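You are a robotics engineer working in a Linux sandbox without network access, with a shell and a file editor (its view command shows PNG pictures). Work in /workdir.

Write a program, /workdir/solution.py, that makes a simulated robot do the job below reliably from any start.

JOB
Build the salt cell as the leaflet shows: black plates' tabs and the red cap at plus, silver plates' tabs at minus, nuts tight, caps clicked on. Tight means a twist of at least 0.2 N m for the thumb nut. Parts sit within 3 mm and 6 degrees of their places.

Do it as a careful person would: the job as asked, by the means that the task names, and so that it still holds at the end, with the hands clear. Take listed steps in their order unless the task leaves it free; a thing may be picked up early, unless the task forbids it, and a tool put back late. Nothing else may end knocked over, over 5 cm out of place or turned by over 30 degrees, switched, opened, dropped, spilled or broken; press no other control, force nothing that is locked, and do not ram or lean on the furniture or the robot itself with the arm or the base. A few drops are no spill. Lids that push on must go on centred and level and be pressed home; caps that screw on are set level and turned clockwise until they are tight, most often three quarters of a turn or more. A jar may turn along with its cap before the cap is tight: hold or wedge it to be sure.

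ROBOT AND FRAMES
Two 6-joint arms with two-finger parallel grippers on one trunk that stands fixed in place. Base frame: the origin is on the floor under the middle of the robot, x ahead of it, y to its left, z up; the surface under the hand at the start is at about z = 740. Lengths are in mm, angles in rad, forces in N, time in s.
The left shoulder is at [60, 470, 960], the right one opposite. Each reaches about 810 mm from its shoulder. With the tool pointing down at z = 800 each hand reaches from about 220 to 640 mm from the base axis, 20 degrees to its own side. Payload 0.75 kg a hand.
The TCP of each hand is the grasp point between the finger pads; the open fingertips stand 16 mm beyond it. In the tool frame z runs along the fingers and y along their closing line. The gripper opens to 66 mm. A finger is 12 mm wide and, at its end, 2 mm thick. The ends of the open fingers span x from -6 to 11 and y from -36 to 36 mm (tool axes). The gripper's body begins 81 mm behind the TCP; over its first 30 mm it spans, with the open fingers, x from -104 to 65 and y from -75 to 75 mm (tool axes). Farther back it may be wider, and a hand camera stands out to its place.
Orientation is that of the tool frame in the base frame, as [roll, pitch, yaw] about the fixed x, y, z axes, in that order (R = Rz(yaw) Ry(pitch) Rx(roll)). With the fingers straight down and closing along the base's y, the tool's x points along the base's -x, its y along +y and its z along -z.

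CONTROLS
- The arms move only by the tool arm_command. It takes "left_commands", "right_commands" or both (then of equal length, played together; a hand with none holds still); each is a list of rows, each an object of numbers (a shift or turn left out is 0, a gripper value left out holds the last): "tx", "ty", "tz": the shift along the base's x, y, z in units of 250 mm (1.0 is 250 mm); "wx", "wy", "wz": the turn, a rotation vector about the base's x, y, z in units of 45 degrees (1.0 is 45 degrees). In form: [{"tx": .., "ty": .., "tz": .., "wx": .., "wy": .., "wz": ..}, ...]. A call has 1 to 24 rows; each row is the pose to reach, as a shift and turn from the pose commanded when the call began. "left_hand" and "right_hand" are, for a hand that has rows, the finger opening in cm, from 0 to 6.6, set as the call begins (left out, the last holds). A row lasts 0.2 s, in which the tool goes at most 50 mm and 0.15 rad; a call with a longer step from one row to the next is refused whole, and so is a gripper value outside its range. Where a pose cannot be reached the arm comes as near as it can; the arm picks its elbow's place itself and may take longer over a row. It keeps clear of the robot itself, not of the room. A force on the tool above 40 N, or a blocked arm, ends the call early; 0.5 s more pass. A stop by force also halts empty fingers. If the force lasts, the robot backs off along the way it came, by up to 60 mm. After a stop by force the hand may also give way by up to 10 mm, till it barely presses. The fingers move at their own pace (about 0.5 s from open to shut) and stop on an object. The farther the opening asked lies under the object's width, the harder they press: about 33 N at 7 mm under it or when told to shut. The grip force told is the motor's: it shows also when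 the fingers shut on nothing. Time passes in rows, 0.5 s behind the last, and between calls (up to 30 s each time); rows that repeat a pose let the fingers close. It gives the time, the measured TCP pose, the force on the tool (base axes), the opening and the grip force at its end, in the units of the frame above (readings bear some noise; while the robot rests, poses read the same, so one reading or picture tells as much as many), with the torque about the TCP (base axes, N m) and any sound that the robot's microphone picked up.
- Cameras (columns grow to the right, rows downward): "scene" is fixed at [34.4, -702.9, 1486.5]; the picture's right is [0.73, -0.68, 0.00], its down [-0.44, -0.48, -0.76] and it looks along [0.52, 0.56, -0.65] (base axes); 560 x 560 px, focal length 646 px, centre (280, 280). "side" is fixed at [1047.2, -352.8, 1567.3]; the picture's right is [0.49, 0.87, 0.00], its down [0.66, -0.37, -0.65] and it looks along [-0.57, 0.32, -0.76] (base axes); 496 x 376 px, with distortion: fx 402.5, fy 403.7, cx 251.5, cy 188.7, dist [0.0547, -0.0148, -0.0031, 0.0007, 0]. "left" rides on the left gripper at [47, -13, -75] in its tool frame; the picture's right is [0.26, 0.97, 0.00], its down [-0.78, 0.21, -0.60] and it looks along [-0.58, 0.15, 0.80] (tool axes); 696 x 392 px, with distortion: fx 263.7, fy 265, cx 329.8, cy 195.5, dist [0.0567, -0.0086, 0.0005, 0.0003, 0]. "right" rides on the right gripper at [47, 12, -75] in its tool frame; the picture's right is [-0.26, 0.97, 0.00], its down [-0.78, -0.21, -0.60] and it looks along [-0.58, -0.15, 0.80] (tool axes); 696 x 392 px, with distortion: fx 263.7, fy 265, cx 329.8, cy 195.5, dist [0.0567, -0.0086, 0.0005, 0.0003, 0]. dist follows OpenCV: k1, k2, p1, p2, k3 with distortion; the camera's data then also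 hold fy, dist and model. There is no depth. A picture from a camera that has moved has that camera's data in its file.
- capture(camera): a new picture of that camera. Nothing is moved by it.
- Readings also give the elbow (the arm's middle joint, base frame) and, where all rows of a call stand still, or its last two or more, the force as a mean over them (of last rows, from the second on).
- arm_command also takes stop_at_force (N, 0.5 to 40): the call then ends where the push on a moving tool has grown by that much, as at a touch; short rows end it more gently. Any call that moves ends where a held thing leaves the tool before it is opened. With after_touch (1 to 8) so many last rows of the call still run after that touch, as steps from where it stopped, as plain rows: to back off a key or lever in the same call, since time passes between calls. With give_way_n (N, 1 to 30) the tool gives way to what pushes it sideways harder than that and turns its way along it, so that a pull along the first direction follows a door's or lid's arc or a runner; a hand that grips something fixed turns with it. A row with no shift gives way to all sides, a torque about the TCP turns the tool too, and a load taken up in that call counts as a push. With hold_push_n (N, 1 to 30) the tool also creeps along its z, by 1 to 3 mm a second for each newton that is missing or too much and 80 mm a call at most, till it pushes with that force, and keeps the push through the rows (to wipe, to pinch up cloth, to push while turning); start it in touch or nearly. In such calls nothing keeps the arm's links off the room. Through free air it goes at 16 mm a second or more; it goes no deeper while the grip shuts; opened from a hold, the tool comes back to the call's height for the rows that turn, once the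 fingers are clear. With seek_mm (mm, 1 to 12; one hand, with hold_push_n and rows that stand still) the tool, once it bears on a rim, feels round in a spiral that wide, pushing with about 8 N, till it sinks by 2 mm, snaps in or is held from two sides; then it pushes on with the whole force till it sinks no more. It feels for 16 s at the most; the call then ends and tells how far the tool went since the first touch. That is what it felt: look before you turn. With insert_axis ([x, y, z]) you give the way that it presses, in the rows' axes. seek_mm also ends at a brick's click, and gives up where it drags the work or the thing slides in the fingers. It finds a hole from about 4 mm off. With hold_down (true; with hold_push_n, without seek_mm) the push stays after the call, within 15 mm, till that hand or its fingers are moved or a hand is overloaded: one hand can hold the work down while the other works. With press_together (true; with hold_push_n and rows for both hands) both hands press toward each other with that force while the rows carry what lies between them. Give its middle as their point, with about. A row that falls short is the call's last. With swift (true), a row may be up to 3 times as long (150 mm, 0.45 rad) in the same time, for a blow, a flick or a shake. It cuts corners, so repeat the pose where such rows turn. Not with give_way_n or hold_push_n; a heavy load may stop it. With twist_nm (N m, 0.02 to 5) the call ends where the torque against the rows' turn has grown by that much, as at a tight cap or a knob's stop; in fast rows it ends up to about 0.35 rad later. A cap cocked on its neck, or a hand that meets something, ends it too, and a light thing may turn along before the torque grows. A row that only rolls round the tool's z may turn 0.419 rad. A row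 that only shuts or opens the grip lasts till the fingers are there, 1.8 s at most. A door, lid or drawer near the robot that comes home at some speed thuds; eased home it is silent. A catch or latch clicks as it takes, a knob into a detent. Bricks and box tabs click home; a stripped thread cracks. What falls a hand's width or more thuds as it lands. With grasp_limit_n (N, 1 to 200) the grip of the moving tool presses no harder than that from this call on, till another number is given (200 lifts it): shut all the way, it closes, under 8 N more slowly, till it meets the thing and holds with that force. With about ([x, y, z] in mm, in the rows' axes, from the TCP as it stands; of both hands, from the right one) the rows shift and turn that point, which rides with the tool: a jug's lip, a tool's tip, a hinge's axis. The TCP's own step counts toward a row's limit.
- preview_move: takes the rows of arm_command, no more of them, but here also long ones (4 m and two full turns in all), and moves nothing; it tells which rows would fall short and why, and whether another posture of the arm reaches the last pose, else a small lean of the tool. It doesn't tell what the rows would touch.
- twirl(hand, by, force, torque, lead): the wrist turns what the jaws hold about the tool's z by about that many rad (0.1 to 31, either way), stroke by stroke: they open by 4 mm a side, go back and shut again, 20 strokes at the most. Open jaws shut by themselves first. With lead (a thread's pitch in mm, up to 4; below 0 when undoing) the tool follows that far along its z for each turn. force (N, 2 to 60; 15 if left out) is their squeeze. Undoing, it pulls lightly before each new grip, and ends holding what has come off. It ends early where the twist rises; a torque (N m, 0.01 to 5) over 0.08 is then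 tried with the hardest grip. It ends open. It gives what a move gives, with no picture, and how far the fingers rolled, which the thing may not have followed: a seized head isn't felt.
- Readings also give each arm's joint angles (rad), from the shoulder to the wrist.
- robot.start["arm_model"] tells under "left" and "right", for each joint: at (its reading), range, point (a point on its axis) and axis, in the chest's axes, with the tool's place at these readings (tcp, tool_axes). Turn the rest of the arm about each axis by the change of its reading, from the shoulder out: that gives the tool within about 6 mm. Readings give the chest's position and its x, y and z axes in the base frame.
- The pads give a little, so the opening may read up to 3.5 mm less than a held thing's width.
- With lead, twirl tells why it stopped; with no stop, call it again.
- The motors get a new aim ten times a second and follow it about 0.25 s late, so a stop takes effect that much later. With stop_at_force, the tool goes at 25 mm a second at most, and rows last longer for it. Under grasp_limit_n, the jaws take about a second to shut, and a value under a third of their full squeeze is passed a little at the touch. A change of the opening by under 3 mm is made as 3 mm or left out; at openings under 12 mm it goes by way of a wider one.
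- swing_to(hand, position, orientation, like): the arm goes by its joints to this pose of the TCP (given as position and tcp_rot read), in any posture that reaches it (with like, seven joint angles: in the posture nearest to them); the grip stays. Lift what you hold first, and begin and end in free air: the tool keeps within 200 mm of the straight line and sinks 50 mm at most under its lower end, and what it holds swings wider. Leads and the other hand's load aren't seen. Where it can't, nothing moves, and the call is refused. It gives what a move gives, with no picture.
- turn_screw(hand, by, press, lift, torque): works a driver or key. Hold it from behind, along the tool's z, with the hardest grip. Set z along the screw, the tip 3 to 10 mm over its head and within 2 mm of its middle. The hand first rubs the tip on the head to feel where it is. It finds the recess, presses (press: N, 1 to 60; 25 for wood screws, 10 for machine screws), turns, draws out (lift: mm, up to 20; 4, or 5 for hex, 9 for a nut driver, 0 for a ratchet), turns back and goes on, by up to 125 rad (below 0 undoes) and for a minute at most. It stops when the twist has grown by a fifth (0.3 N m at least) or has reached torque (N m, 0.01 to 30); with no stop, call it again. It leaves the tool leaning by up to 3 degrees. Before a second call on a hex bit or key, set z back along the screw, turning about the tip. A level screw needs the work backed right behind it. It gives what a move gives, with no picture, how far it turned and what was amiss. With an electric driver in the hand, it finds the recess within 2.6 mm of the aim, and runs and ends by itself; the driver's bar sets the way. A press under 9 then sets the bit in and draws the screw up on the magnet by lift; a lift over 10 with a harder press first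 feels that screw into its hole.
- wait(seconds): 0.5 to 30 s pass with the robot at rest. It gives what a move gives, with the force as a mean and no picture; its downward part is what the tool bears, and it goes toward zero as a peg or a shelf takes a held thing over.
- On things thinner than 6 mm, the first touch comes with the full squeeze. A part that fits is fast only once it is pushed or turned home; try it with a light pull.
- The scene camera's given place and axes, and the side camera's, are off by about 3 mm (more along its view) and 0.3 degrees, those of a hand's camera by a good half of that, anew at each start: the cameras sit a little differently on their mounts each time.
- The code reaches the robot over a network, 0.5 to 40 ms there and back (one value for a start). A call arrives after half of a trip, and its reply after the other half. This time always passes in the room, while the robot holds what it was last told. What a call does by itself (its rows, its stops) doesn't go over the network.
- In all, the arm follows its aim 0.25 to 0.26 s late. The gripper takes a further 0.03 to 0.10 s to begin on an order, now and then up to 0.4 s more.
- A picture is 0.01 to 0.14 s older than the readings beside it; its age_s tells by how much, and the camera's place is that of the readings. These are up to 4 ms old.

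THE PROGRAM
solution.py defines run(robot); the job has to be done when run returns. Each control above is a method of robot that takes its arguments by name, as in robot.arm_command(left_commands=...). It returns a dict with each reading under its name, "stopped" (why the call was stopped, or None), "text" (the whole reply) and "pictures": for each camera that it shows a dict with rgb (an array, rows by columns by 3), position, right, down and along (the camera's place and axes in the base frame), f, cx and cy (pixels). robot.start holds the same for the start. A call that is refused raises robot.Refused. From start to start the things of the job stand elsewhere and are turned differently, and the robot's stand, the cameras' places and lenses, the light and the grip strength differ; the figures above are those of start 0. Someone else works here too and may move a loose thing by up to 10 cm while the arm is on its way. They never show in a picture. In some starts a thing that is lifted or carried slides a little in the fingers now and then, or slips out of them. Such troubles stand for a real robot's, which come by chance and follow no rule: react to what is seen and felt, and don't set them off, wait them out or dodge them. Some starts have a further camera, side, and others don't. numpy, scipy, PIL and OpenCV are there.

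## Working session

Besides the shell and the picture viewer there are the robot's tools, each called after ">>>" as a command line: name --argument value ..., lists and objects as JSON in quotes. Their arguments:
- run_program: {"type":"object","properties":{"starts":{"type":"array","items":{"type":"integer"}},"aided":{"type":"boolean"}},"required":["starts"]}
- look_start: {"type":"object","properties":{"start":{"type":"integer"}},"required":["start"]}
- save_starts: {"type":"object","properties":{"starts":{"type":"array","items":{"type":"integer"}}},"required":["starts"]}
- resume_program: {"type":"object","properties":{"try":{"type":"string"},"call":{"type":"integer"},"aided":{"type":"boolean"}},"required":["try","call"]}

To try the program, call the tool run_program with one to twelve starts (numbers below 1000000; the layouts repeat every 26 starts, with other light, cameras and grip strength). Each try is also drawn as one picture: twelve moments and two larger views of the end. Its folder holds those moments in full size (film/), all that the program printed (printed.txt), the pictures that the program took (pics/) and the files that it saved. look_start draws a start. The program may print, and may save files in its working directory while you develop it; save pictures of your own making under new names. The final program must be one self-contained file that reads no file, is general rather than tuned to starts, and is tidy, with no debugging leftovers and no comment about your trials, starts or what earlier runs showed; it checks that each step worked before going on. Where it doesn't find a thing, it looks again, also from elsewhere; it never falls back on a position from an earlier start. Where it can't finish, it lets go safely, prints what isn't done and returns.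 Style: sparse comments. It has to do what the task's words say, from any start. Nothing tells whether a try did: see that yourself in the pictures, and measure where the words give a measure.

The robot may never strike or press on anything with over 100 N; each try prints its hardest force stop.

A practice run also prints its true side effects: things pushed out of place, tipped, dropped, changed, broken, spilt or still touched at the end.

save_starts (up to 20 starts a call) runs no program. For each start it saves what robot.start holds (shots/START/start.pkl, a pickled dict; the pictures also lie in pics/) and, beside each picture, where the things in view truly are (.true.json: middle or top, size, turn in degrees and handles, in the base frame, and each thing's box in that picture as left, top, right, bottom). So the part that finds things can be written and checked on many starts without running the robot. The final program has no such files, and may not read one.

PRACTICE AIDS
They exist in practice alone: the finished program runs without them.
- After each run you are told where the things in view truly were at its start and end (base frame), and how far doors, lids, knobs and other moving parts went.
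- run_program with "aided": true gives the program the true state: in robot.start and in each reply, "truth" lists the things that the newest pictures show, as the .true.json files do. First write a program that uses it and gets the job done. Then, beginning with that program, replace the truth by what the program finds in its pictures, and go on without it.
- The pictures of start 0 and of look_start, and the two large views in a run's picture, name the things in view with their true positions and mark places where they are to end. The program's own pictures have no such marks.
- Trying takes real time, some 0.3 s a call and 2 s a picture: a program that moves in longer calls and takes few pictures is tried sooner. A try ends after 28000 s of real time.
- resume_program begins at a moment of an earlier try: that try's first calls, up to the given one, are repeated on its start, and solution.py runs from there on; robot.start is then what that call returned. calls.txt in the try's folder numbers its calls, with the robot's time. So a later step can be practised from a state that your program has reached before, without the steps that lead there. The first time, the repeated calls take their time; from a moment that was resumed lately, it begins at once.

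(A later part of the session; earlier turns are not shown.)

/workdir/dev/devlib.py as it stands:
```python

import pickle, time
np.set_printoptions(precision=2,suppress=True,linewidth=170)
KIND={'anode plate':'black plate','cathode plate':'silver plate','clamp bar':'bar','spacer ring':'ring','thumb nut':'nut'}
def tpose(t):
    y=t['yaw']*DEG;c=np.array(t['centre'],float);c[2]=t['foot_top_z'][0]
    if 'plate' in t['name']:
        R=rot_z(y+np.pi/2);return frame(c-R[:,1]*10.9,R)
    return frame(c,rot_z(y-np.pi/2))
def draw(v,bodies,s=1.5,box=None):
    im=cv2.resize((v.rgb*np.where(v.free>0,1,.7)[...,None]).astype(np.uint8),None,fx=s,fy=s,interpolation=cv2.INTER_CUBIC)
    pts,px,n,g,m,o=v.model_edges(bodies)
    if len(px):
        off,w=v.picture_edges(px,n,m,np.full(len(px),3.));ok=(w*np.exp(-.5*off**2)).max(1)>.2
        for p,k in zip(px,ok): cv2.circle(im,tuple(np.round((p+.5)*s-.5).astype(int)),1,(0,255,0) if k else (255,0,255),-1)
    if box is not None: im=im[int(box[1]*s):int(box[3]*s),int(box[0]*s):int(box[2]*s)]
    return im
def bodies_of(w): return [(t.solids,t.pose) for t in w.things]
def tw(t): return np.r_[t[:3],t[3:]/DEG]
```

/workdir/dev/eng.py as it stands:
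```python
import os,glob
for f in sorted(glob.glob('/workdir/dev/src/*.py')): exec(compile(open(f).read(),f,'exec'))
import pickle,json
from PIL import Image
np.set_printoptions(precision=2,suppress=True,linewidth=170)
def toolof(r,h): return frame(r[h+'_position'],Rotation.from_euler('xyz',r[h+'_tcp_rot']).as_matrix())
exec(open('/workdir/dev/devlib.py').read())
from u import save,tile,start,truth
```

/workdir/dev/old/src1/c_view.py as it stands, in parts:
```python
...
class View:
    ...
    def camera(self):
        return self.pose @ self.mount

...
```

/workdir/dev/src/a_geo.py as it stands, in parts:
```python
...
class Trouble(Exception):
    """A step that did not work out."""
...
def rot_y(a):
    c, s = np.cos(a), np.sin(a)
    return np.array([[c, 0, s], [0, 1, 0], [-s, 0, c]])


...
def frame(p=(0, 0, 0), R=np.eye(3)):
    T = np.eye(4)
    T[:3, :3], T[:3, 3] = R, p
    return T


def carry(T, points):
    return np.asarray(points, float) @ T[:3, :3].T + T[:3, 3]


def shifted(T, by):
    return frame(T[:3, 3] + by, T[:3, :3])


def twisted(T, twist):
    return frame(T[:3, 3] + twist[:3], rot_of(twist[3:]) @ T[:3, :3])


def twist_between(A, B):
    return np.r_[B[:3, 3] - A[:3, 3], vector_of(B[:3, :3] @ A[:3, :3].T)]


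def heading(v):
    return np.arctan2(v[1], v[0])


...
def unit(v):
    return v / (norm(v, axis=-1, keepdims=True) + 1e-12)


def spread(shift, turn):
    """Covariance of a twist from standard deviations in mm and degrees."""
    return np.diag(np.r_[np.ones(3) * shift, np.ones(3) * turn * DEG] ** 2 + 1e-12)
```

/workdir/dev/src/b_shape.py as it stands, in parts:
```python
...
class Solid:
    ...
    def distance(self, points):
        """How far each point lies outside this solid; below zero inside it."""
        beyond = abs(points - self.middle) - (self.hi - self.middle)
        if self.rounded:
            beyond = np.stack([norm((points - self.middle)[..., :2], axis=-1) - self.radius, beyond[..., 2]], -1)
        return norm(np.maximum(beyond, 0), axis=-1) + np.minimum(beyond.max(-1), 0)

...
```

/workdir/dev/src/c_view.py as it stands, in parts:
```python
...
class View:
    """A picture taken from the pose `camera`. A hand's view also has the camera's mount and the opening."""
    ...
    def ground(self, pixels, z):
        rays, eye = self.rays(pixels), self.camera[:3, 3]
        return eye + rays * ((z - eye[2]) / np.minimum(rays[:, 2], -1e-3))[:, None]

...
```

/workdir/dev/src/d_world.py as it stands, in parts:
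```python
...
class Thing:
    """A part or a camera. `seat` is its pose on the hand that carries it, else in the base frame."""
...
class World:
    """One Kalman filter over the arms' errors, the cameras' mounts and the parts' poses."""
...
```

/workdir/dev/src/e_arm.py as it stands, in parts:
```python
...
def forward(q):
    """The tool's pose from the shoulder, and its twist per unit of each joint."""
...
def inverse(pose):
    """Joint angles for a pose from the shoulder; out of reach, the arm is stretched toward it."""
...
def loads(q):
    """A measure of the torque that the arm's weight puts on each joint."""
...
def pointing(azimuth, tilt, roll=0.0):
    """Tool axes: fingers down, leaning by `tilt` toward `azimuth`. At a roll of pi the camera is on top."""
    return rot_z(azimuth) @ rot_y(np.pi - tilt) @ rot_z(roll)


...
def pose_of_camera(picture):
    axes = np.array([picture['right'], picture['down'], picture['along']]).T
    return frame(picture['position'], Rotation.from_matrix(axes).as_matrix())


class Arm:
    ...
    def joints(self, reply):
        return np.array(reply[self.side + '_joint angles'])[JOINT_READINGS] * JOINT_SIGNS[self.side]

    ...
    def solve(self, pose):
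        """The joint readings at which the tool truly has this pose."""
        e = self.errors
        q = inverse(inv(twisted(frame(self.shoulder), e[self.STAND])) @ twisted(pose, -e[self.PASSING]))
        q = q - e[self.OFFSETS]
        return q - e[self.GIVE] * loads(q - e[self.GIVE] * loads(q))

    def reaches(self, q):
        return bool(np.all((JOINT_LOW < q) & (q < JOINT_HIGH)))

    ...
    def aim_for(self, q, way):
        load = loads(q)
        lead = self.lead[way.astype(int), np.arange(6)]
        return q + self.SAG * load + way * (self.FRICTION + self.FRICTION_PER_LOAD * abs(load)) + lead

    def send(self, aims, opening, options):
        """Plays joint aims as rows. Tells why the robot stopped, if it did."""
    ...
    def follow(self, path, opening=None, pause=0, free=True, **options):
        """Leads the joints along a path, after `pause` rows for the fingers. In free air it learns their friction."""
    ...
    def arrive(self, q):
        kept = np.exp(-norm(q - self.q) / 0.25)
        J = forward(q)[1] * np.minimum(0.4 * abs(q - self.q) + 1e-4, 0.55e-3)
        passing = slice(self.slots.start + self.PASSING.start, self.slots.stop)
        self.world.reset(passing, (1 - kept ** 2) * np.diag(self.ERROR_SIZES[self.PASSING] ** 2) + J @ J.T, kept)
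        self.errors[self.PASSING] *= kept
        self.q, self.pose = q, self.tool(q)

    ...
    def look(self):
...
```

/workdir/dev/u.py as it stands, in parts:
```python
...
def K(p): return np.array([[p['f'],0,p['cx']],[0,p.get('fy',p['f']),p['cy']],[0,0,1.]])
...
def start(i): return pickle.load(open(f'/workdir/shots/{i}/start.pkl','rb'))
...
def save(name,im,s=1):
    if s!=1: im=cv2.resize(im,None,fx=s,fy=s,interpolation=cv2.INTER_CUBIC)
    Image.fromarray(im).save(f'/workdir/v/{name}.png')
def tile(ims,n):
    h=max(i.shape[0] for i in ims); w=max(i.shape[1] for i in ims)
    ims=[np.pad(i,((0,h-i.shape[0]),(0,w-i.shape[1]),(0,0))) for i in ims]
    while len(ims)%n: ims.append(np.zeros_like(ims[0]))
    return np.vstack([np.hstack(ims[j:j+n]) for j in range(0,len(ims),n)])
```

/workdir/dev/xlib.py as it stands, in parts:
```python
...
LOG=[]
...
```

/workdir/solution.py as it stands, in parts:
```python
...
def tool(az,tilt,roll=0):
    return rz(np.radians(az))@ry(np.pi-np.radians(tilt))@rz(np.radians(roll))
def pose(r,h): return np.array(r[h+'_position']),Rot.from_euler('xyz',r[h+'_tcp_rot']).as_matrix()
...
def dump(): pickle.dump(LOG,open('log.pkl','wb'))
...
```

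View /workdir/v/a.png

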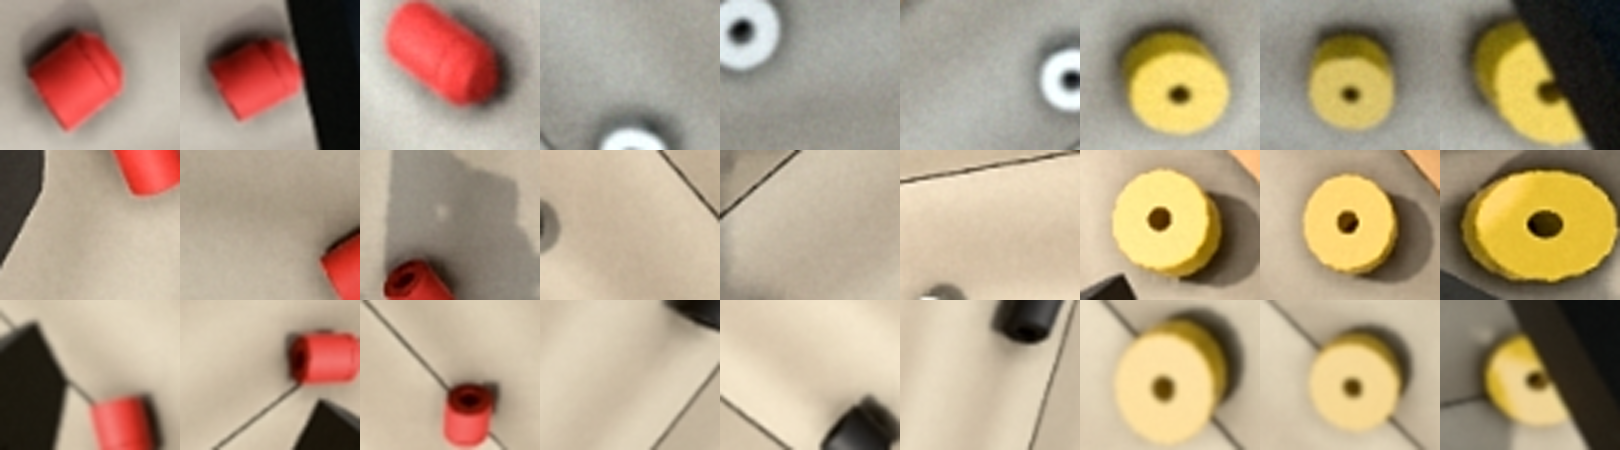

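```bash
cd /workdir/dev; cat > src/e_arm2.py <<'E'


# ---------------------------------------------------------------- moving clear of things

def shell(x, y, z, step):
    """Points on the faces of a box."""
    grid = np.stack(np.meshgrid(*[np.linspace(a, b, int((b - a) / step) + 2) for a, b in (x, y, z)], indexing='ij'), -1)
    skin = np.ones(grid.shape[:3], bool)
    skin[1:-1, 1:-1, 1:-1] = False
    return grid[skin]


HOUSING = np.concatenate([shell((-36, 28), (-75, 75), (-112, -72), 11), shell((-105, -36), (-23, 23), (-138, -90), 11),
                          shell((28, 64), (0, 24), (-94, -68), 11), shell((-30, 30), (-35, 35), (-215, -112), 14)])
FINGER = np.concatenate([*np.linspace(FINGER_TIP, FINGER_WAIST, 11),
                         shell((-20, 20), (4, 24), (-48, -30), 8), shell((-26, 28), (2, 42), (-72, -48), 9)])
HOUSING_MARGIN = 3.0
LEAFLET_BEHIND, LEAFLET_SIDE = 135, 300


class Hand(Arm):
    """An arm that plans its way among the known things."""

    @property
    def load(self):
        return next((thing for thing in self.world.things if thing.carrier is self), None)

    def outer_points(self, opening, load):
        """Points on the hand and on a load (solids and seat), each with the margin it needs."""
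        fingers = np.concatenate([(FINGER + [0, opening / 2, 0]) * [1, side, 1] for side in SIDES])
        parts = [HOUSING * [1, -np.sign(self.shoulder[1]), 1], fingers]
        if load is not None:
            parts += [carry(load[1], shell(*zip(solid.lo, solid.hi), 9)) for solid in load[0]]
        points = np.concatenate(parts)
        return points, (np.arange(len(points)) < len(HOUSING)) * HOUSING_MARGIN

    def room(self, poses, opening, load=None, spare=(), floor=TABLE):
        """For each tool pose, the gap between the hand and the nearest thing, up to 30 mm."""
        points, margins = self.outer_points(opening, load)
        poses = np.asarray(poses)
        points = points @ poses[:, :3, :3].transpose(0, 2, 1) + poses[:, None, :3, 3]
        gaps = np.minimum(points[..., 2] - floor, 40)
        for thing in self.world.things:
            if thing.carrier is None and thing not in spare:
                local = carry(inv(thing.pose), points)
                low, high = np.min([s.lo for s in thing.solids], 0), np.max([s.hi for s in thing.solids], 0)
                near = np.all((local > low - 35) & (local < high + 35), -1)
                for solid in thing.solids if near.any() else ():
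                    gaps[near] = np.minimum(gaps[near], solid.distance(local[near]))
        return np.minimum((gaps - margins).min(1), 30)

    def raised(self, pose, height, pull):
        """Joints for this pose at a height, drawn in toward the shoulder as far as is needed to reach it."""
        inward = unit((self.shoulder - pose[:3, 3]) * [1, 1, 0])
        for more in range(0, 100, 5):
            q = self.solve(shifted(pose, max(height - pose[2, 3], 0) * UP + (pull + more) * inward))
            if q[2] > 0.6:
                break
        return q

    def route(self, goal):
        """Joint path up, across and down to a pose, or None."""
        load = self.load and (self.load.solids, self.load.seat)
        end = self.solve(goal)
        needed = np.clip(self.room([self.pose, goal], self.opening, load) - 1, None, 6)
        for pull in (0, 70, 140):
            for height in (0, 790, 820, 850, 880, 920, 970):
                a, b = self.raised(self.pose, height, pull), self.raised(goal, height, pull)
                legs = [self.joint_line(self.q, a), self.joint_line(a, b), self.joint_line(b, end)]
                if all(self.reaches(q) for q in (a, b)) and all(
                        self.passes(leg, load, gap) for leg, gap in zip(legs, (needed[0], 14, needed[1]))):
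                    return [*legs[0], a, *legs[1], b, *legs[2]]
        return None

    def joint_line(self, a, b):
        step = twist_between(forward(a)[0], forward(b)[0])
        count = int(max(norm(step[:3]) / 22, abs(b - a).max() / 0.09)) + 1
        return list(np.linspace(a, b, count + 1)[1:])

    def passes(self, path, load, gap):
        return self.room([self.tool(q) for q in path], self.opening, load).min() >= gap

    def travel(self, goal, **options):
        path = self.route(goal)
        if path is None:
            raise Trouble('no clear way')
        return self.follow(path, **options)
E
cat > devrun.py <<'E'

class Spy:
    def __init__(s,rb): s.rb=rb;s.start=rb.start;s.Refused=rb.Refused;s.log=[];s.n=0;s.truth=None
    def arm_command(s,**k):
        r=s.rb.arm_command(**k);s.n+=1;s.last=r
        if r['stopped']: print('  STOP',s.n,r['stopped'])
        for key in r:
            if 'reach' in key or 'sound' in key or 'heard' in key or 'micro' in key: print('  ',s.n,key,r[key])
        return r
    def capture(s,camera):
        r=s.rb.capture(camera=camera);s.n+=1;s.truth=r.get('truth');return r
    def __getattr__(s,k): return getattr(s.rb,k)
NPIC=[0]
def snap(v,w,tag,s=1.5):
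    NPIC[0]+=1
    cv2.imwrite('d%03d_%s.jpg'%(NPIC[0],tag),draw(v,bodies_of(w),s)[...,::-1],[1,92])
def raw(rb,cam,tag):
    NPIC[0]+=1;p=rb.capture(camera=cam)['pictures'][cam]
    cv2.imwrite('d%03d_%s.png'%(NPIC[0],tag),np.asarray(p['rgb'])[...,::-1]);return p
def keep(name,w,*more):
    A=[m for m in w.members if isinstance(m,Arm)];R=[a.robot for a in A]
    st=dict(doubt=w.doubt,members=[{k:(getattr(v,'side',None) if k=='carrier' else {kk:vv for kk,vv in v.items() if kk not in('truth','pictures')} if k=='reply' else v) for k,v in m.__dict__.items() if k not in('robot','world','camera','solids')} for m in w.members],things=[w.members.index(t) for t in w.things],more=more)
    pickle.dump(st,open(name+'.pkl','wb'));print('kept',name,'at call',R[0].n)
def restore(path,rb):
    st=pickle.load(open(path,'rb'));w=World();w.doubt=st['doubt'];arms={}
    for d in st['members']:
        if 'side' in d:
            m=Hand.__new__(Hand);m.__dict__.update(d);m.robot,m.world=rb,w;arms[m.side]=m
        else:
            m=Thing.__new__(Thing);m.__dict__.update(d);m.solids=SHAPES.get(m.kind,[])
        w.members.append(m)
    for m in w.members:
        if isinstance(m,Thing):
            m.carrier=arms.get(m.carrier)
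            if m.kind in arms: arms[m.kind].camera=m
    w.things=[w.members[i] for i in st['things']]
    return w,arms
E
cat > mk.sh <<'E'
#!/bin/sh
cd /workdir/dev; cat src/*.py devlib.py devrun.py "$@" > /workdir/solution.py; python -m py_compile /workdir/solution.py
E
chmod +x mk.sh
cat > x1.py <<'E'

def radial(a,p): return heading(np.asarray(p)[:2]-a.shoulder[:2])
def viewpose(a,target,dist,az,tilt,roll,off=14):
    R=pointing(radial(a,target)+az*DEG,tilt*DEG,roll*DEG);ray=R@rot_y(-off*DEG)@UP
    return frame(np.array(target)-ray*dist-R@a.camera.seat[:3,3],R)
def setup(rb,cellxy,tr):
    w=World();arms={h:Hand(rb,w,h) for h in('left','right')}
    w.add('cell',frame((*cellxy,TABLE)),spread([.5,.5,.05],[.02,.02,.1]))
    for t in tr: w.add(KIND[t['name']],tpose(t),spread([1,1,.1],[.05,.05,.7]))
    return w,arms
def calibrate(a,w,targets,rb):
    for target,dist,az,tilt,roll in targets:
        T=viewpose(a,target,dist,az,tilt,roll)
        if not a.reaches(a.solve(T)): print('unreach',a.solve(T));continue
        a.travel(T);p0=a.camera.pose;v=a.look()
        print(a.side,v.fitted,tw(twist_between(p0,a.camera.pose)),'err',tw(twist_between(T,a.pose)),a.lead[1]*1e3,a.lead[2]*1e3)
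def run(robot):
    rb=Spy(robot);import json,glob
    tr={}
    for f in glob.glob('/workdir/shots/0/pics/*.true.json'):
        for t in json.load(open(f))['things']: tr[tuple(t['centre'])]=t
    w,arms=setup(rb,(550,-100),tr.values());a=arms['right'];b=arms['left']
    b.follow(b.joint_line(b.q,b.solve(frame((200,620,1000),pointing(45*DEG,0)))))
    c=[550,-90,760];k=[590,-330,755]
    calibrate(a,w,[(c,260,0,0,0),(k,240,0,10,-70),(c,220,35,30,-150),(c,200,60,30,-170),(k,200,-40,30,160),(c,240,-20,20,100),(k,200,30,20,40),(c,200,20,0,-20)],rb)
    print(a.errors[:6]*1e3,a.camera.seat[:3,3])
    keep('cal',w)
    # close-ups
    for name,X,tilt,roll,dist in [('nut',[445,-197,755],36,170,100),('ring',[468,-301,748],36,170,100),('rod',[550,-140,830],30,0,100),('rod',[550,-140,825],50,170,95),('rod',[550,-140,825],40,0,70)]:
        T=viewpose(a,X,dist,-15,tilt,roll,25 if dist>80 else 33)
        print(name,a.solve(T),a.room([T],66))
        if a.reaches(a.solve(T)) and a.room([T],66)>2:
            a.travel(T);v=a.look();snap(v,w,name);raw(rb,'right',name)
    for X in ([426,8,747],[302,35,747]):
      for az,tilt,roll in((-15,30,170),(0,10,0),(-60,30,170)):
        T=viewpose(a,X,125,az,tilt,roll,20)
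        if a.reaches(a.solve(T)) and a.room([T],66)>2:
            a.travel(T);v=a.look();p=raw(rb,'right','cap');pickle.dump((p,a.camera.pose,a.camera.seat,a.white),open('cap%d.pkl'%NPIC[0],'wb'))
E
./mk.sh x1.py; python - <<'E'
import sys;sys.path.insert(0,'/workdir/dev')
from eng import *
p=start(0)['pictures']['scene'];v=View(p,pose_of_camera(p));print(v.ground([[166,316],[85,337]],747))
E
```

```text
[[422.7   -8.49 747.  ]
 [299.73  39.73 747.  ]]
```

```bash
cd /workdir/dev; sed -i 's/\[426,8,747\],\[302,35,747\]/[424,-12,747],[302,35,747]/' x1.py; ./mk.sh x1.py
```

```text
(no output)
```

>>> run_program --starts '[0]' --aided true

```text
start 0: the program ran to its end; ended at 148 s after 63 calls; force stops 0; side effects: none; picture: runs/007_start0/film.png
truly, at the start (base frame, mm): anode plate middle [658.0, 278.0, 755.0], turned 163.0 degrees; spacer ring middle [442.0, 304.0, 744.0], turned -94.0 degrees; spacer ring middle [468.0, -301.0, 744.0], turned 27.0 degrees; cathode plate middle [588.0, -279.0, 755.0], turned -172.0 degrees; spacer ring middle [323.0, -66.0, 744.0], turned 165.0 degrees; spacer ring middle [652.0, -59.0, 744.0], turned 40.0 degrees; anode plate middle [634.0, 201.0, 755.0], turned 163.0 degrees; spacer ring middle [562.0, 433.0, 744.0], turned 125.0 degrees; spacer ring middle [362.0, -323.0, 744.0], turned 5.0 degrees; cathode plate middle [599.0, -358.0, 755.0], turned -172.0 degrees; spacer ring middle [463.0, 146.0, 744.0], turned -97.0 degrees; spacer ring middle [359.0, -393.0, 744.0], turned 49.0 degrees; anode plate middle [611.0, 125.0, 755.0], turned 163.0 degrees; clamp bar middle [600.0, -439.0, 758.0], turned 8.0 degrees; thumb nut middle [425.0, -116.0, 747.0], turned -53.0 degrees; thumb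 nut middle [445.0, -197.0, 747.0], turned 143.0 degrees
truly, at the end (base frame, mm): anode plate middle [658.0, 278.0, 755.0], turned 163.0 degrees; spacer ring middle [442.0, 304.0, 744.0], turned -94.0 degrees; spacer ring middle [468.0, -301.0, 744.0], turned 27.0 degrees; cathode plate middle [588.0, -279.0, 755.0], turned -172.0 degrees; spacer ring middle [323.0, -66.0, 744.0], turned 165.0 degrees; spacer ring middle [652.0, -59.0, 744.0], turned 40.0 degrees; anode plate middle [634.0, 201.0, 755.0], turned 163.0 degrees; spacer ring middle [562.0, 433.0, 744.0], turned 125.0 degrees; spacer ring middle [362.0, -323.0, 744.0], turned 5.0 degrees; cathode plate middle [599.0, -358.0, 755.0], turned -172.0 degrees; spacer ring middle [463.0, 146.0, 744.0], turned -97.0 degrees; spacer ring middle [359.0, -393.0, 744.0], turned 49.0 degrees; anode plate middle [611.0, 125.0, 755.0], turned 163.0 degrees; clamp bar middle [600.0, -439.0, 758.0], turned 8.0 degrees; thumb nut middle [425.0, -116.0, 747.0], turned -53.0 degrees; thumb nut middle [445.0, -197.0, 747.0], turned 143.0 degrees
unreach [ 0.64  1.09  0.2   0.    1.86 -0.02]
right True [-4.21 -1.43 -0.83  2.49 -0.66 -5.29] err [ 2.27 -0.24  0.04  2.43 -0.73 -5.16] [ 0.   -5.45  3.5   0.98  0.    0.  ] [-1.7  0.   0.   0.   3.1  0. ]
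right True [-1.75  3.36  1.1   0.05 -0.1  -0.2 ] err [-1.73  1.74 -0.23  0.43 -0.04 -0.1 ] [ 1.62 -5.45 -0.34 -5.    0.    5.  ] [-1.7  0.   0.   0.   5.   0. ]
right True [ 0.21  0.64 -0.12 -0.14 -0.04 -0.13] err [ 1.14 -0.19 -0.85  0.05 -0.02  0.31] [  1.62 -10.    -0.34  -5.    -5.     5.  ] [1.13 0.   6.   0.   5.   5.  ]
right True [-0.39  0.57  0.51  0.19 -0.08  0.09] err [ 0.23  1.47 -1.49  0.16 -0.06 -0.09] [  0.14 -10.     2.47  -5.    -5.     5.  ] [ 1.13 -4.58  6.    2.65  3.86 -1.84]
right True [ 0.3  -0.48  0.01 -0.03 -0.06  0.03] err [-0.54 -0.41  1.93  0.31 -0.01 -0.26] [ 0.14 -4.57  2.47 -5.   -2.65 -0.07] [ 1.13 -4.58  1.52  2.65  3.86 -1.84]
right True [-0.39 -0.51 -0.39 -0.06 -0.05 -0.05] err [-1.42  1.01  1.15 -0.45 -0.15  0.15] [ 0.14 -4.57 -1.03  5.   -2.65 -0.07] [-4.    0.87  1.52  2.65  4.96 -5.  ]
unreach [ 0.65  1.19  0.19 -0.02  1.78 -0.8 ]
[ -3.85  -2.76   0.45  20.26 -28.94  84.58] [ 48.63  12.3  -75.54]
kept cal at call 20
nut [ 0.75  0.55  2.08 -1.94  0.27 -1.16] [4.41]
ring [ 0.54  0.52  2.2  -2.21  0.32 -0.87] [-2.51]
rod [ 0.62  0.66  1.41 -0.29  0.61  0.39] [17.95]
rod [ 0.72  0.65  1.71 -1.75  0.32 -1.41] [18.06]
rod [ 0.63  0.72  1.47 -0.63  0.36  0.73] [20.52]
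   56 right hand out of reach, approached as far as the arm can row 8 (row 8: the arm would meet the robot's body; short by 3.0 mm and 0.157 rad)
   57 right hand out of reach, approached as far as the arm can row 1 (row 1: the arm would meet the robot's body; short by 1.0 mm and 0.105 rad)
   60 right hand out of reach, approached as far as the arm can row 6 (row 6: joint 6 at its end (1 is at the shoulder); short by 2.0 mm and 0.122 rad)
   61 right hand out of reach, approached as far as the arm can row 5 (row 5: the arm would meet the robot's body; short by 5.0 mm and 0.105 rad)
```

```bash
cd /workdir/runs/007_start0; ls . | head -40; sed -n '48,64p' calls.txt | cut -c1-200; cd /workdir/dev; cat > tl.py <<'E'
import sys,glob,cv2,numpy as np
from u import save,tile
# usage: tl.py glob ncols scale [x0 y0 x1 y1 as fractions]
F=sum([sorted(glob.glob(g)) for g in sys.argv[1].split(',')],[]);n=int(sys.argv[2]);s=float(sys.argv[3]);b=[float(x) for x in sys.argv[4:8]] or [0,0,1,1]
ims=[]
for f in F:
    im=cv2.imread(f)[...,::-1];h,w=im.shape[:2];im=im[int(b[1]*h):int(b[3]*h),int(b[0]*w):int(b[2]*w)]
    im=cv2.resize(im,None,fx=s,fy=s,interpolation=cv2.INTER_CUBIC if s>1 else cv2.INTER_AREA).copy();cv2.putText(im,f.split('/')[-1][1:-4],(3,im.shape[0]-5),0,.5,(255,80,0),2);ims.append(im)
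print(len(ims));save('a',tile(ims,n))
E
python tl.py '/workdir/runs/007_start0/d*.png' 4 2.2 .36 .15 .6 .6
```

```text
cal.pkl
calls.txt
cap10.pkl
cap11.pkl
cap12.pkl
cap13.pkl
cap14.pkl
cap9.pkl
d001_nut.jpg
d002_nut.png
d003_rod.jpg
d004_rod.png
d005_rod.jpg
d006_rod.png
d007_rod.jpg
d008_rod.png
d009_cap.png
d010_cap.png
d011_cap.png
d012_cap.png
d013_cap.png
d014_cap.png
film
film.png
pics
printed.txt
solution.py
48 130.9 s capture
49 136.4 s arm_command
50 137.6 s arm_command
51 137.6 s capture
52 137.7 s capture
53 141.3 s arm_command
54 141.3 s capture
55 141.4 s capture
56 143.6 s arm_command
57 144.4 s arm_command
58 144.4 s capture
59 144.5 s capture
60 146.3 s arm_command
61 147.8 s arm_command
62 147.8 s capture
63 147.9 s capture
10
```

View /workdir/v/a.png

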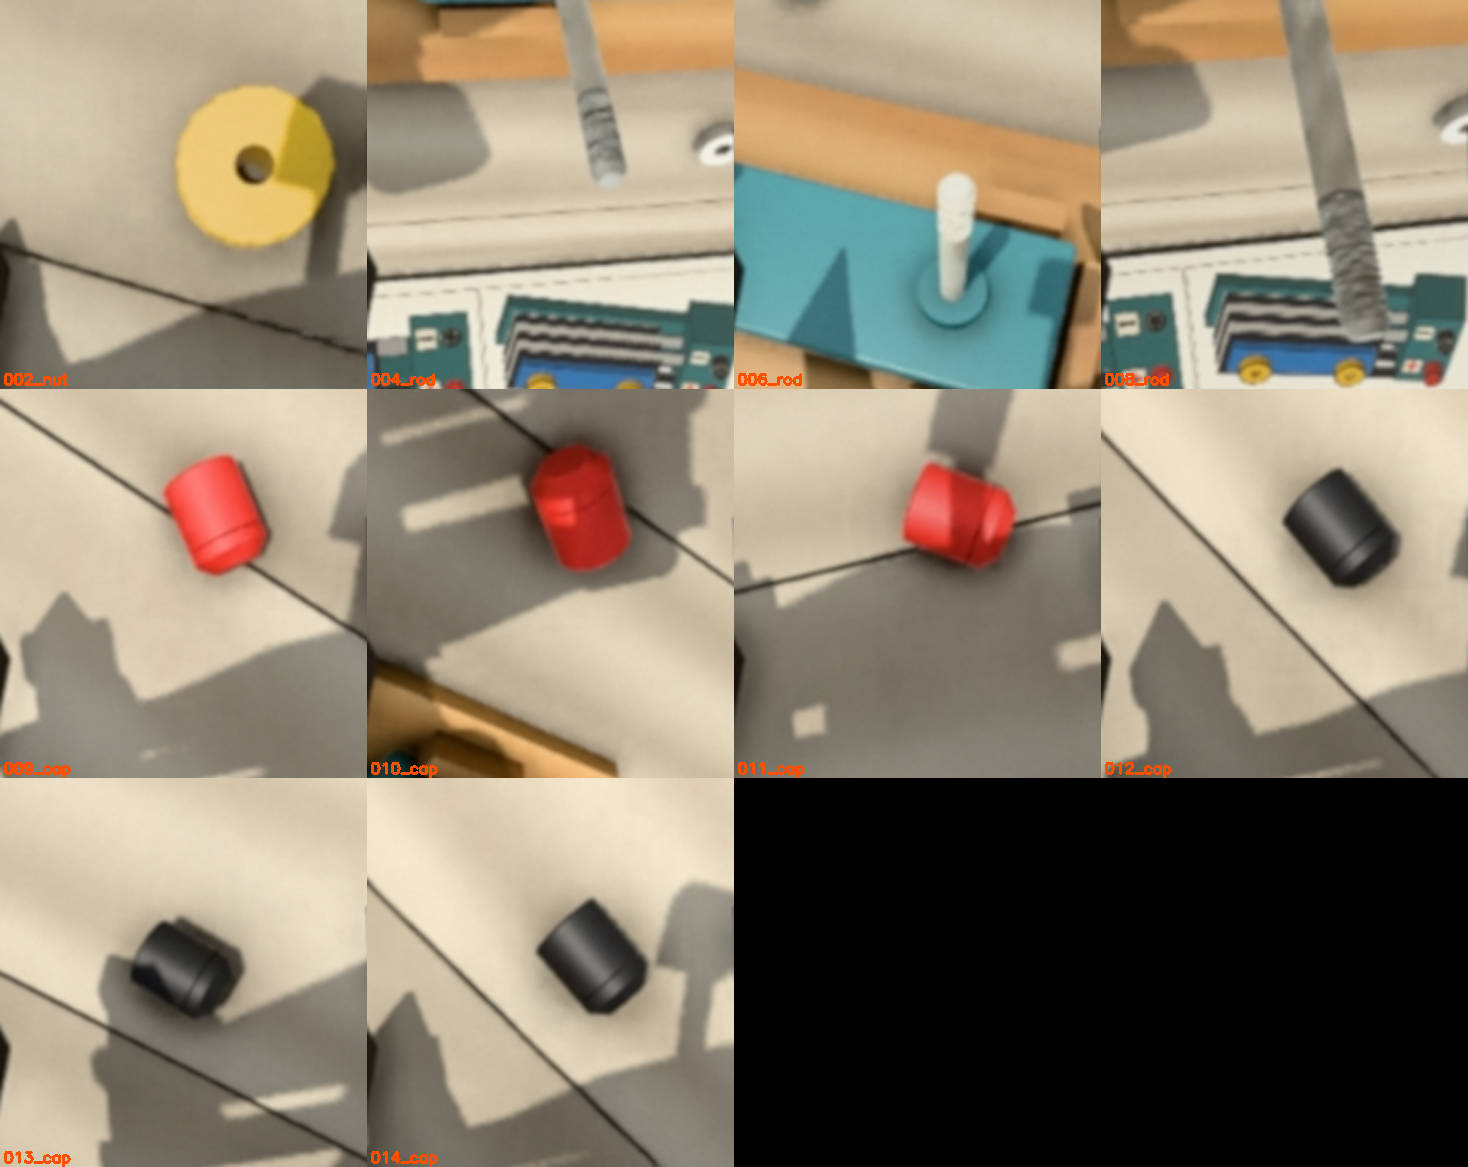

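```bash
cd /workdir/dev; cat > t11.py <<'E'
from eng import *
np.set_printoptions(precision=1,suppress=True,linewidth=200)
SH={'left':np.array([60.,470,960]),'right':np.array([60.,-470,960])}
def feats(q,way):
    l=loads(q);return np.c_[inv(forward(q)[1]),np.diag(l),np.diag(way),np.diag(way*abs(l)),np.diag(way>0),np.diag(way<0)]
m0=np.r_[np.zeros(6),Arm.SAG,Arm.FRICTION,Arm.FRICTION_PER_LOAD,np.zeros(12)]
loc=np.array([.6,1.5,1.2,1,1,.7])*1e-3
s0=np.r_[4,4,8,.015,.015,.01,np.array([0,1.5,1,8,8,0, .8,3,1.5,1.2,1.2,1.2, 0,1,.7,4,4,0])*1e-3,loc,loc]
for st in(7,19,0):
    L=pickle.load(open(f'/workdir/runs/006_start{st}/log.pkl','rb'))
    for h in SH:
        M=[l for l in L if l['kind']=='move' and l['h']==h];x=m0.copy();P=np.diag(s0**2);E={'small':[],'big':[]}
        U=lambda l:inverse(frame(l['cmd'][0]-SH[h],l['cmd'][1]));Q=lambda l:np.array(l['r'][h+'_joint angles'])[JOINT_READINGS]*JOINT_SIGNS[h]
        for a,b in zip(M,M[1:]):
            u,q=U(b),Q(b);dq=q-Q(a);way=np.sign(dq)*(abs(dq)>.004)
            k=np.exp(-norm(dq)/.4);x[24:]*=k;P[24:]*=k;P[:,24:]*=k;P[24:,24:]+=np.diag((1-k*k)*s0[24:]**2)
            F=feats(q,way);r=u-q-F@x
            if b['tag'] in E: E[b['tag']].append(np.where(way!=0,r,np.nan)*1e3)
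            R=np.diag(np.where(way!=0,.6e-3,.1)**2);K=P@F.T@inv(F@P@F.T+R);x+=K@r;P-=K@F@P
        print(st,h,'small',np.nanstd(E['small'][8:],0),'big',np.nanstd(E['big'][4:],0),'off',x[:3],x[3:6]*1e3,'sag',x[7:11]*1e3,'fr',x[12:18]*1e3,x[19:23]*1e3)
        s=start(st);q=np.array(s[h+'_joint angles'])[JOINT_READINGS]*JOINT_SIGNS[h]
        T=twisted(frame(s[h+'_position'],pointing(0,0)),-x[:6]);print('      start aim-q',(inverse(shifted(T,-SH[h]))-q)*1e3,'sag',Arm.SAG*loads(q)*1e3)
E
python t11.py
```

```text
7 left small [2.6 2.9 6.4 6.8 6.  7.3] big [2.3 6.5 7.7 8.3 8.2 8.6] off [ 2.5 -1.9 -7.6] [-5.5 -5.7 -5.1] sag [ -7.8   1.6 -41.2  -4.6] fr [2.6 6.5 8.  3.6 4.9 3.4] [ 3.9 -0.3  1.3 -0.5]
      start aim-q [ -2.7 -11.5 -11.3  -4.2  16.   -9.1] sag [  0.  -20.3  -5.4   0.    0.1   0. ]
7 right small [2.6 4.2 7.2 8.4 8.5 7.2] big [2.5 8.2 9.9 8.9 9.4 7.6] off [  0.3  -0.5 -12.7] [-0.4 -2.5  3.8] sag [ -8.3  -1.7 -53.6  12.6] fr [2.9 8.2 8.4 2.1 4.6 3.2] [ 3.4  0.2 11.7 23.6]
      start aim-q [  0.8 -13.5 -21.9   2.2  23.2   6.4] sag [  0.  -23.6  -5.3   0.    0.1   0. ]
19 left small [2.9 3.  6.1 7.2 5.7 8.4] big [2.8 4.4 6.6 7.5 9.1 8.4] off [ 1.7 -1.  -7.7] [-5.9 -6.9 -4. ] sag [ -7.9   0.7 -52.1   5. ] fr [3.  9.2 6.3 1.9 5.3 3. ] [ 3.4  0.8 14.7 -4.5]
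      start aim-q [ -2.8  -9.  -14.5   3.4  22.   -7.9] sag [  0.  -18.6  -5.4  -0.    0.1   0. ]
19 right small [3.1 3.2 5.7 8.9 7.8 8.5] big [ 2.7  8.3  8.4 10.   8.3  9.1] off [ -0.5   0.3 -14.8] [-0.5 -0.6  7. ] sag [ -7.7  -4.8 -64.2  26.9] fr [ 2.9  3.6 10.6  4.1  4.9  4.8] [ 4.2 -1.  -3.3 15.4]
      start aim-q [ -2.6  -7.8 -37.4   2.8  29.6   4.4] sag [  0.  -25.1  -5.4  -0.    0.1   0. ]
0 left small [2.7 4.  8.4 5.8 6.4 6. ] big [2.9 5.1 9.2 6.5 9.1 8.6] off [ 0.4  0.  -8.5] [-3.7 -3.  -1. ] sag [ -6.8  -2.1 -44.8  -3.3] fr [2.7 6.8 8.2 2.5 4.1 3.9] [3.5 0.1 7.2 4.4]
      start aim-q [  0.6  -9.4 -14.5   0.8  15.2  -2.4] sag [  0.  -20.1  -5.4  -0.    0.1   0. ]
0 right small [3.5 5.9 7.5 8.2 8.6 7.4] big [ 5.3  8.3 12.4 14.  10.4 13.6] off [  2.7   1.9 -10.6] [-0.2 -4.   4.1] sag [ -9.3   1.1 -39.6   8.6] fr [ 3.   9.6 10.7  2.5  3.9  3.8] [ 3.5 -1.   4.4 25.5]
      start aim-q [  1.7 -13.8 -17.3   3.6  20.5   8.2] sag [  0.  -20.4  -5.4   0.    0.1   0. ]
```

```bash
cd /workdir/dev; python - <<'E'
s=open('t11.py').read()
s=s.replace("l=loads(q);return np.c_[inv(forward(q)[1]),","l=loads(q);T,J=forward(q);Ji=inv(J);return np.c_[Ji[:,:3],Ji[:,3:]@T[:3,:3],")
s=s.replace("T=twisted(frame(s[h+'_position'],pointing(0,0)),-x[:6])","T=twisted(frame(s[h+'_position'],pointing(0,0)),-np.r_[x[:3],pointing(0,0)@x[3:6]])")
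open('t11.py','w').write(s)
E
python t11.py
```

```text
7 left small [1.3 2.6 4.6 4.5 3.6 4.9] big [1.4 4.7 6.2 6.2 4.4 5.7] off [ 0.9 -0.7 -7.7] [-7.8  5.8 -2.6] sag [ -6.8  -2.  -21.9 -11.8] fr [2.6 7.4 7.7 3.8 4.9 3.6] [3.6 0.1 0.1 6.5]
      start aim-q [ -2.3 -17.5  -3.4  -0.9  -3.1  -0.5] sag [  0.  -20.3  -5.4   0.    0.1   0. ]
7 right small [1.7 2.7 5.2 4.  4.4 4.8] big [1.5 6.7 6.1 3.4 3.5 4.3] off [ -0.3  -1.  -10.2] [8.  5.9 3.9] sag [ -6.9  -2.4 -24.7  -8.8] fr [3.  9.8 7.2 3.  4.7 2.8] [ 3.   0.9 10.   5.6]
      start aim-q [  1.4 -17.9  -6.6   0.1   1.1  -0.5] sag [  0.  -23.6  -5.3   0.    0.1   0. ]
19 left small [1.6 2.6 5.  4.8 4.4 5.6] big [1.2 3.4 5.7 3.3 6.5 3.5] off [ 0.3 -0.4 -7.6] [-6.8  8.2 -1.9] sag [ -7.2  -1.5 -21.3  -5.8] fr [ 3.2 11.5  5.8  2.7  5.2  3.4] [ 2.9  1.2 10.   3.2]
      start aim-q [ -0.6 -16.9  -4.1   0.6   0.    0.5] sag [  0.  -18.6  -5.4  -0.    0.1   0. ]
19 right small [1.5 2.3 4.4 4.2 3.7 4.4] big [1.5 6.6 4.4 5.4 3.1 5.2] off [  0.3  -0.1 -11.3] [ 8.   8.1 -0.6] sag [ -6.7  -2.8 -18.3  -4.5] fr [3.  7.4 9.6 4.8 4.8 4.1] [ 3.2 -0.5 -2.1 -3.6]
      start aim-q [  0.2 -19.3  -6.9   0.1  -0.4   0.7] sag [  0.  -25.1  -5.4  -0.    0.1   0. ]
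0 left small [2.1 4.  8.2 4.9 5.4 5. ] big [2.6 4.9 8.9 4.6 8.  6.5] off [-0.5  0.1 -8. ] [-3.9  5.  -1.6] sag [ -6.3  -3.2 -25.8 -10.6] fr [2.8 7.7 7.9 3.  3.9 4. ] [3.3 0.3 4.9 9.1]
      start aim-q [  2.  -14.3  -6.1   0.4   0.8   1.6] sag [  0.  -20.1  -5.4  -0.    0.1   0. ]
0 right small [2.5 5.  6.4 6.  5.  6.2] big [ 4.   7.2 10.9  6.1  5.8  8.1] off [ 1.6  1.6 -8.8] [8.5 5.3 3.2] sag [ -7.8  -0.5 -16.6 -11.8] fr [ 3.  11.   9.4  3.1  4.   3.1] [ 3.1 -0.3  4.8  7.7]
      start aim-q [  1.6 -20.1  -2.3  -0.3  -0.    0.3] sag [  0.  -20.4  -5.4   0.    0.1   0. ]
```

```bash
cd /workdir/dev; python - <<'E'
s=open('t11.py').read()
s=s.replace("way=np.sign(dq)*(abs(dq)>.004)","way=np.sign(u-U(a))*(abs(dq)>.01)")
s=s.replace("np.where(way!=0,.6e-3,.1)","np.where(way!=0,.6e-3 if b['tag']=='small' else .01,.1)")
s=s.replace("E[b['tag']].append(np.where(way!=0,r,np.nan)*1e3)","E[b['tag']].append(np.where(way!=0,r*way,np.nan)*1e3)").replace("'big',np.nanstd(E['big'][4:],0)","'big',np.nanstd(E['big'][4:],0),np.nanmean(E['big'][4:],0)")
s=s[:s.index("        s=start(st);q=")]+"for e in E['small'][10:30]: print(e)\n"
open('t11.py','w').write(s)
E
python t11.py
```

```text
7 left small [1.4 2.  4.  3.6 3.6 4.4] big [1.7 7.9 5.1 6.6 3.6 6.3] [-0.2 -0.4  5.3  1.1  4.1  3. ] off [ 0.7 -1.1 -8.2] [-7.9  5.8 -2.9] sag [ -6.9  -1.9 -20.7  -8.2] fr [2.6 6.6 7.5 3.2 4.5 3.4] [ 3.9 -0.4  3.   3.5]
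7 right small [1.8 2.1 4.4 4.3 4.3 4.7] big [1.5 2.7 5.2 3.7 4.4 4.7] [0.6 1.8 5.1 0.5 1.2 1. ] off [ -0.6  -1.2 -10.1] [8.1 5.5 3.7] sag [ -6.5  -3.1 -25.8 -10.6] fr [2.7 8.3 7.4 3.6 4.3 2.1] [ 3.4 -0.1  5.1  9. ]
19 left small [1.7 2.6 4.7 5.  4.1 6.1] big [1.2 2.9 5.5 3.8 6.1 3.6] [ 0.6  1.9  4.3  0.5  3.5 -0.8] off [ 0.2 -0.2 -7.3] [-6.6  8.6 -1.9] sag [ -6.9  -1.8 -18.9 -10.1] fr [3.  8.9 6.4 2.7 5.  3.3] [ 3.5  0.2  8.2 -2.3]
19 right small [1.4 1.9 4.3 3.8 3.5 4.5] big [1.9 2.2 3.8 5.1 2.9 5.2] [ 0.3 -0.4  3.2  1.6 -0.5 -0.4] off [ -0.   -0.1 -10.9] [ 8.   8.3 -0.9] sag [ -6.3  -3.3 -16.5  -6.9] fr [2.8 6.2 9.  4.6 5.1 3.8] [  3.6  -0.8  -2.  -10. ]
0 left small [2.3 4.4 8.5 5.4 5.3 5.8] big [2.7 5.6 8.3 5.2 7.  6.4] [-0.7 -0.1  4.5  1.4  4.2 -0.3] off [-0.8  0.7 -7.4] [-3.8  4.7 -1.2] sag [ -5.7  -4.6 -27.   -4.8] fr [2.7 6.2 7.5 3.  4.4 3.8] [ 3.7  0.4  2.  -3.6]
0 right small [2.8 5.2 6.6 4.8 4.8 5.6] big [3.2 5.7 9.7 4.7 5.4 8. ] [2.9 1.4 5.2 2.3 3.7 0.6] off [ 1.9  1.8 -9.2] [8.3 4.5 3. ] sag [ -8.3   0.5 -21.  -17.7] fr [ 2.3 10.7  8.2  3.4  2.9  2.5] [ 3.1 -0.5  1.9  6.4]
[ 2.9  6.5  9.6 -4.1  1.6  2.2]
[ 0.6 -4.1 -6.5 -3.2 -5.6  1.6]
[ 1.2  9.4 -6.5 -2.9  0.1 -0.7]
[  0.  -18.8  17.8   5.2  -3.7  -0.7]
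[-4.9  0.4 -2.   2.7 -0.8 -4.5]
[ 3.   7.2 -4.2 -4.5  1.8 -5.7]
[  3.8  -5.9  14.2   7.2 -10.2 -13.2]
[ -5.2   8.7 -17.6  -0.8  13.5   2.9]
[ 1.7  5.8 -9.7  4.6  5.7 -2.5]
[ 0.6 -1.5 -0.6  0.4  2.5  0.2]
[ 1.6  6.8  2.6 -2.4 -1.7 -2.8]
[ 3.9 -5.9  2.6  2.5  0.7  2.9]
[-3.   1.1 -5.3 -6.9  0.7 -8.5]
[ 2.3  0.9 -0.4 -4.3  4.5 -4.6]
[ 1.6  2.9  8.5 -7.2  4.9  6.2]
[-2.3  0.1  0.9 -2.  -6.7  6.6]
[ -0.  -12.7  -0.1   2.1  -0.9  -2.7]
[ 2.5  4.  -3.9 -4.3  6.1  3. ]
[-1.8 -3.3  4.6  2.4  4.4  0.3]
[ 6.7  1.5 -2.3 -2.9 -1.6  5. ]
```

```bash
cd /workdir/dev; cat an5.py; python an5.py | head -50; head -30 /workdir/runs/007_start0/calls.txt | cut -c1-300
```

```text
from an4 import *
from scipy.optimize import least_squares
for st in (7,19,0):
  L=pickle.load(open(f'/workdir/runs/006_start{st}/log.pkl','rb'));s=start(st)
  for h in SH:
    M=[l for l in L if l['kind']=='move' and l['h']==h and l['tag']=='small']
    Q=np.array([qr(m['r'],h) for m in M]);G=np.array([grav(q) for q in Q])
    def res(x):
        U=np.array([ik(h,m['cmd'][0]+x[:3],m['cmd'][1]@Rot.from_rotvec(x[3:6]/1e3).as_matrix()) for m in M])
        E=(U-Q)*1e3;C=(E[0::2]+E[1::2])/2;g=G[0::2]
        k=x[6:]
        P=np.c_[0*C[:,0],g[:,1,:3].sum(1)*k[0],g[:,2,:3].sum(1)*k[1],g[:,3,2]*k[2]+g[:,3,3]*k[5],g[:,4,2]*k[3]+g[:,4,3]*k[6],g[:,5,3]*k[4]]
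        return (C-P).ravel()
    r=least_squares(res,np.zeros(13))
    print(st,h,r.x[:3],r.x[3:6],r.x[6:],r.fun.reshape(-1,6).std(0),r.fun.reshape(-1,6).mean(0),'start rot',Rot.from_matrix(tool(0,0).T@pose(s,h)[1]).as_rotvec()*1e3)
7 left [-0.7  1.2  8.1] [ 7.7 -5.1  2.7] [ -6.7  -2.1 -21.5 -18.9   1.6  -0.7   1.5] [1.1 1.5 2.1 1.7 2.3 2.5] [ 0.6 -0.1  0.   0.1 -0.3  0. ] start rot [-10.6   6.    1.6]
7 right [0.5 1.1 9.6] [-8.  -5.4 -3.6] [ -6.3  -2.8 -31.5 -23.5  -8.6   1.6   0.2] [1.4 1.2 2.4 2.1 2.7 2.4] [ 0.2 -0.  -0.  -0.1 -0.1 -0. ] start rot [10.6  7.  -1.6]
19 left [-0.   0.1  7. ] [ 6.3 -8.   1.7] [ -6.6  -2.3 -18.4  -8.5   2.6  -0.7  -1.8] [1.  1.7 3.1 2.6 2.2 3.2] [ 0.2 -0.   0.  -0.1  0.1 -0. ] start rot [-3.6  9.   1.6]
19 right [ 0.1  0.2 10.5] [-7.4 -7.7  0.9] [ -6.   -3.5 -19.6 -24.6   2.    0.5   0.6] [0.7 1.4 2.5 2.3 2.1 2.5] [ 0.1  0.   0.   1.1 -0.  -0. ] start rot [11.6  7.   1.6]
0 left [ 0.7 -0.5  7.5] [ 3.7 -4.2  0.9] [ -5.8  -4.2 -26.  -17.9   1.7  -0.9   1.6] [1.7 2.9 6.4 2.3 3.8 3.5] [ 0.6 -0.  -0.  -0.4  0.1  0. ] start rot [-10.6  10.    0.6]
0 right [-2.2 -2.   9.2] [-8.2 -4.  -2.7] [ -8.5   1.3 -20.9 -16.6  -3.7  -0.9  -1.5] [2.2 3.9 4.9 2.5 3.3 3.2] [-0.8 -0.2 -0.  -0.6 -0.2 -0. ] start rot [10.6  5.  -1.6]
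1 5.2 s arm_command
2 10.6 s arm_command
3 12.5 s arm_command
4 12.6 s capture
5 18.3 s arm_command
6 23.6 s arm_command
7 23.7 s capture
8 27.2 s arm_command
9 27.2 s capture
10 32.8 s arm_command
11 38.1 s arm_command
12 39.1 s arm_command
13 39.1 s capture
14 44.7 s arm_command
15 50.1 s arm_command
16 51.8 s arm_command
17 51.8 s capture
18 57.6 s arm_command
19 59.8 s arm_command
20 59.8 s capture
21 65.3 s arm_command
22 70.7 s arm_command
23 71.6 s arm_command
24 71.7 s capture
25 71.9 s capture
26 77.4 s arm_command
27 82.7 s arm_command
28 86.3 s arm_command
29 86.3 s capture
30 86.6 s capture
```

```bash
cd /workdir/dev; sed -n '1,/^def run/p' x1.py | sed '$d' > xh.py; cat > x2.py <<'E'
def run(robot):
    rb=Spy(robot);w,arms=restore('/workdir/runs/007_start0/cal.pkl',rb);a=arms['right'];a.lead[:]=0
    rng=np.random.default_rng(0);LOG=[]
    for X,tilt in(([550,-60,845],36),([560,-140,850],25)):
        T=frame(X,pointing(radial(a,X)-18*DEG,tilt*DEG,np.pi));print(a.solve(T));a.travel(T,free=False);q0=a.q.copy();aim=a.aim.copy();way=a.way.copy();qm=q0.copy()
        for i in range(36):
            if i%3==0: d=np.where(qm>q0,-1,1)*np.where(rng.random(6)<.85,1,-1)
            way=d*1.;qm=qm+d*rng.uniform(.5,3,6)*1e-3
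            a.send([a.aim_for(qm,way)]*(1 if i<24 else 3),None,{});r=a.joints(a.reply);a.arrive(r);v=a.look()
            LOG.append((qm.copy(),way,a.aim.copy(),r,a.solve(a.pose)+np.linalg.solve(forward(r)[1],a.errors[18:]),a.reply['right_contact_force']))
    pickle.dump(LOG,open('log.pkl','wb'))
E
./mk.sh xh.py x2.py
```

```text
(no output)
```

>>> resume_program --try "007_start0" --call 20

```text
start 0: the program ran to its end; ended at 146 s after 147 calls; force stops 0; side effects: none; picture: runs/008_start0/film.png
truly, at the start (base frame, mm): anode plate middle [658.0, 278.0, 755.0], turned 163.0 degrees; spacer ring middle [442.0, 304.0, 744.0], turned -94.0 degrees; spacer ring middle [468.0, -301.0, 744.0], turned 27.0 degrees; cathode plate middle [588.0, -279.0, 755.0], turned -172.0 degrees; spacer ring middle [323.0, -66.0, 744.0], turned 165.0 degrees; spacer ring middle [652.0, -59.0, 744.0], turned 40.0 degrees; anode plate middle [634.0, 201.0, 755.0], turned 163.0 degrees; spacer ring middle [562.0, 433.0, 744.0], turned 125.0 degrees; spacer ring middle [362.0, -323.0, 744.0], turned 5.0 degrees; cathode plate middle [599.0, -358.0, 755.0], turned -172.0 degrees; spacer ring middle [463.0, 146.0, 744.0], turned -97.0 degrees; spacer ring middle [359.0, -393.0, 744.0], turned 49.0 degrees; anode plate middle [611.0, 125.0, 755.0], turned 163.0 degrees; clamp bar middle [600.0, -439.0, 758.0], turned 8.0 degrees; thumb nut middle [425.0, -116.0, 747.0], turned -53.0 degrees; thumb nut middle [445.0, -197.0, 747.0], turned 143.0 degrees
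truly, at the end (base frame, mm): anode plate middle [658.0, 278.0, 755.0], turned 163.0 degrees; spacer ring middle [442.0, 304.0, 744.0], turned -94.0 degrees; spacer ring middle [468.0, -301.0, 744.0], turned 27.0 degrees; cathode plate middle [588.0, -279.0, 755.0], turned -172.0 degrees; spacer ring middle [323.0, -66.0, 744.0], turned 165.0 degrees; spacer ring middle [652.0, -59.0, 744.0], turned 40.0 degrees; anode plate middle [634.0, 201.0, 755.0], turned 163.0 degrees; spacer ring middle [562.0, 433.0, 744.0], turned 125.0 degrees; spacer ring middle [362.0, -323.0, 744.0], turned 5.0 degrees; cathode plate middle [599.0, -358.0, 755.0], turned -172.0 degrees; spacer ring middle [463.0, 146.0, 744.0], turned -97.0 degrees; spacer ring middle [359.0, -393.0, 744.0], turned 49.0 degrees; anode plate middle [611.0, 125.0, 755.0], turned 163.0 degrees; clamp bar middle [600.0, -439.0, 758.0], turned 8.0 degrees; thumb nut middle [425.0, -116.0, 747.0], turned -53.0 degrees; thumb nut middle [445.0, -197.0, 747.0], turned 143.0 degrees
[ 0.77  0.81  1.17 -0.42  0.64 -2.58]
[ 0.64  0.74  1.21 -0.24  0.82 -2.74]
```

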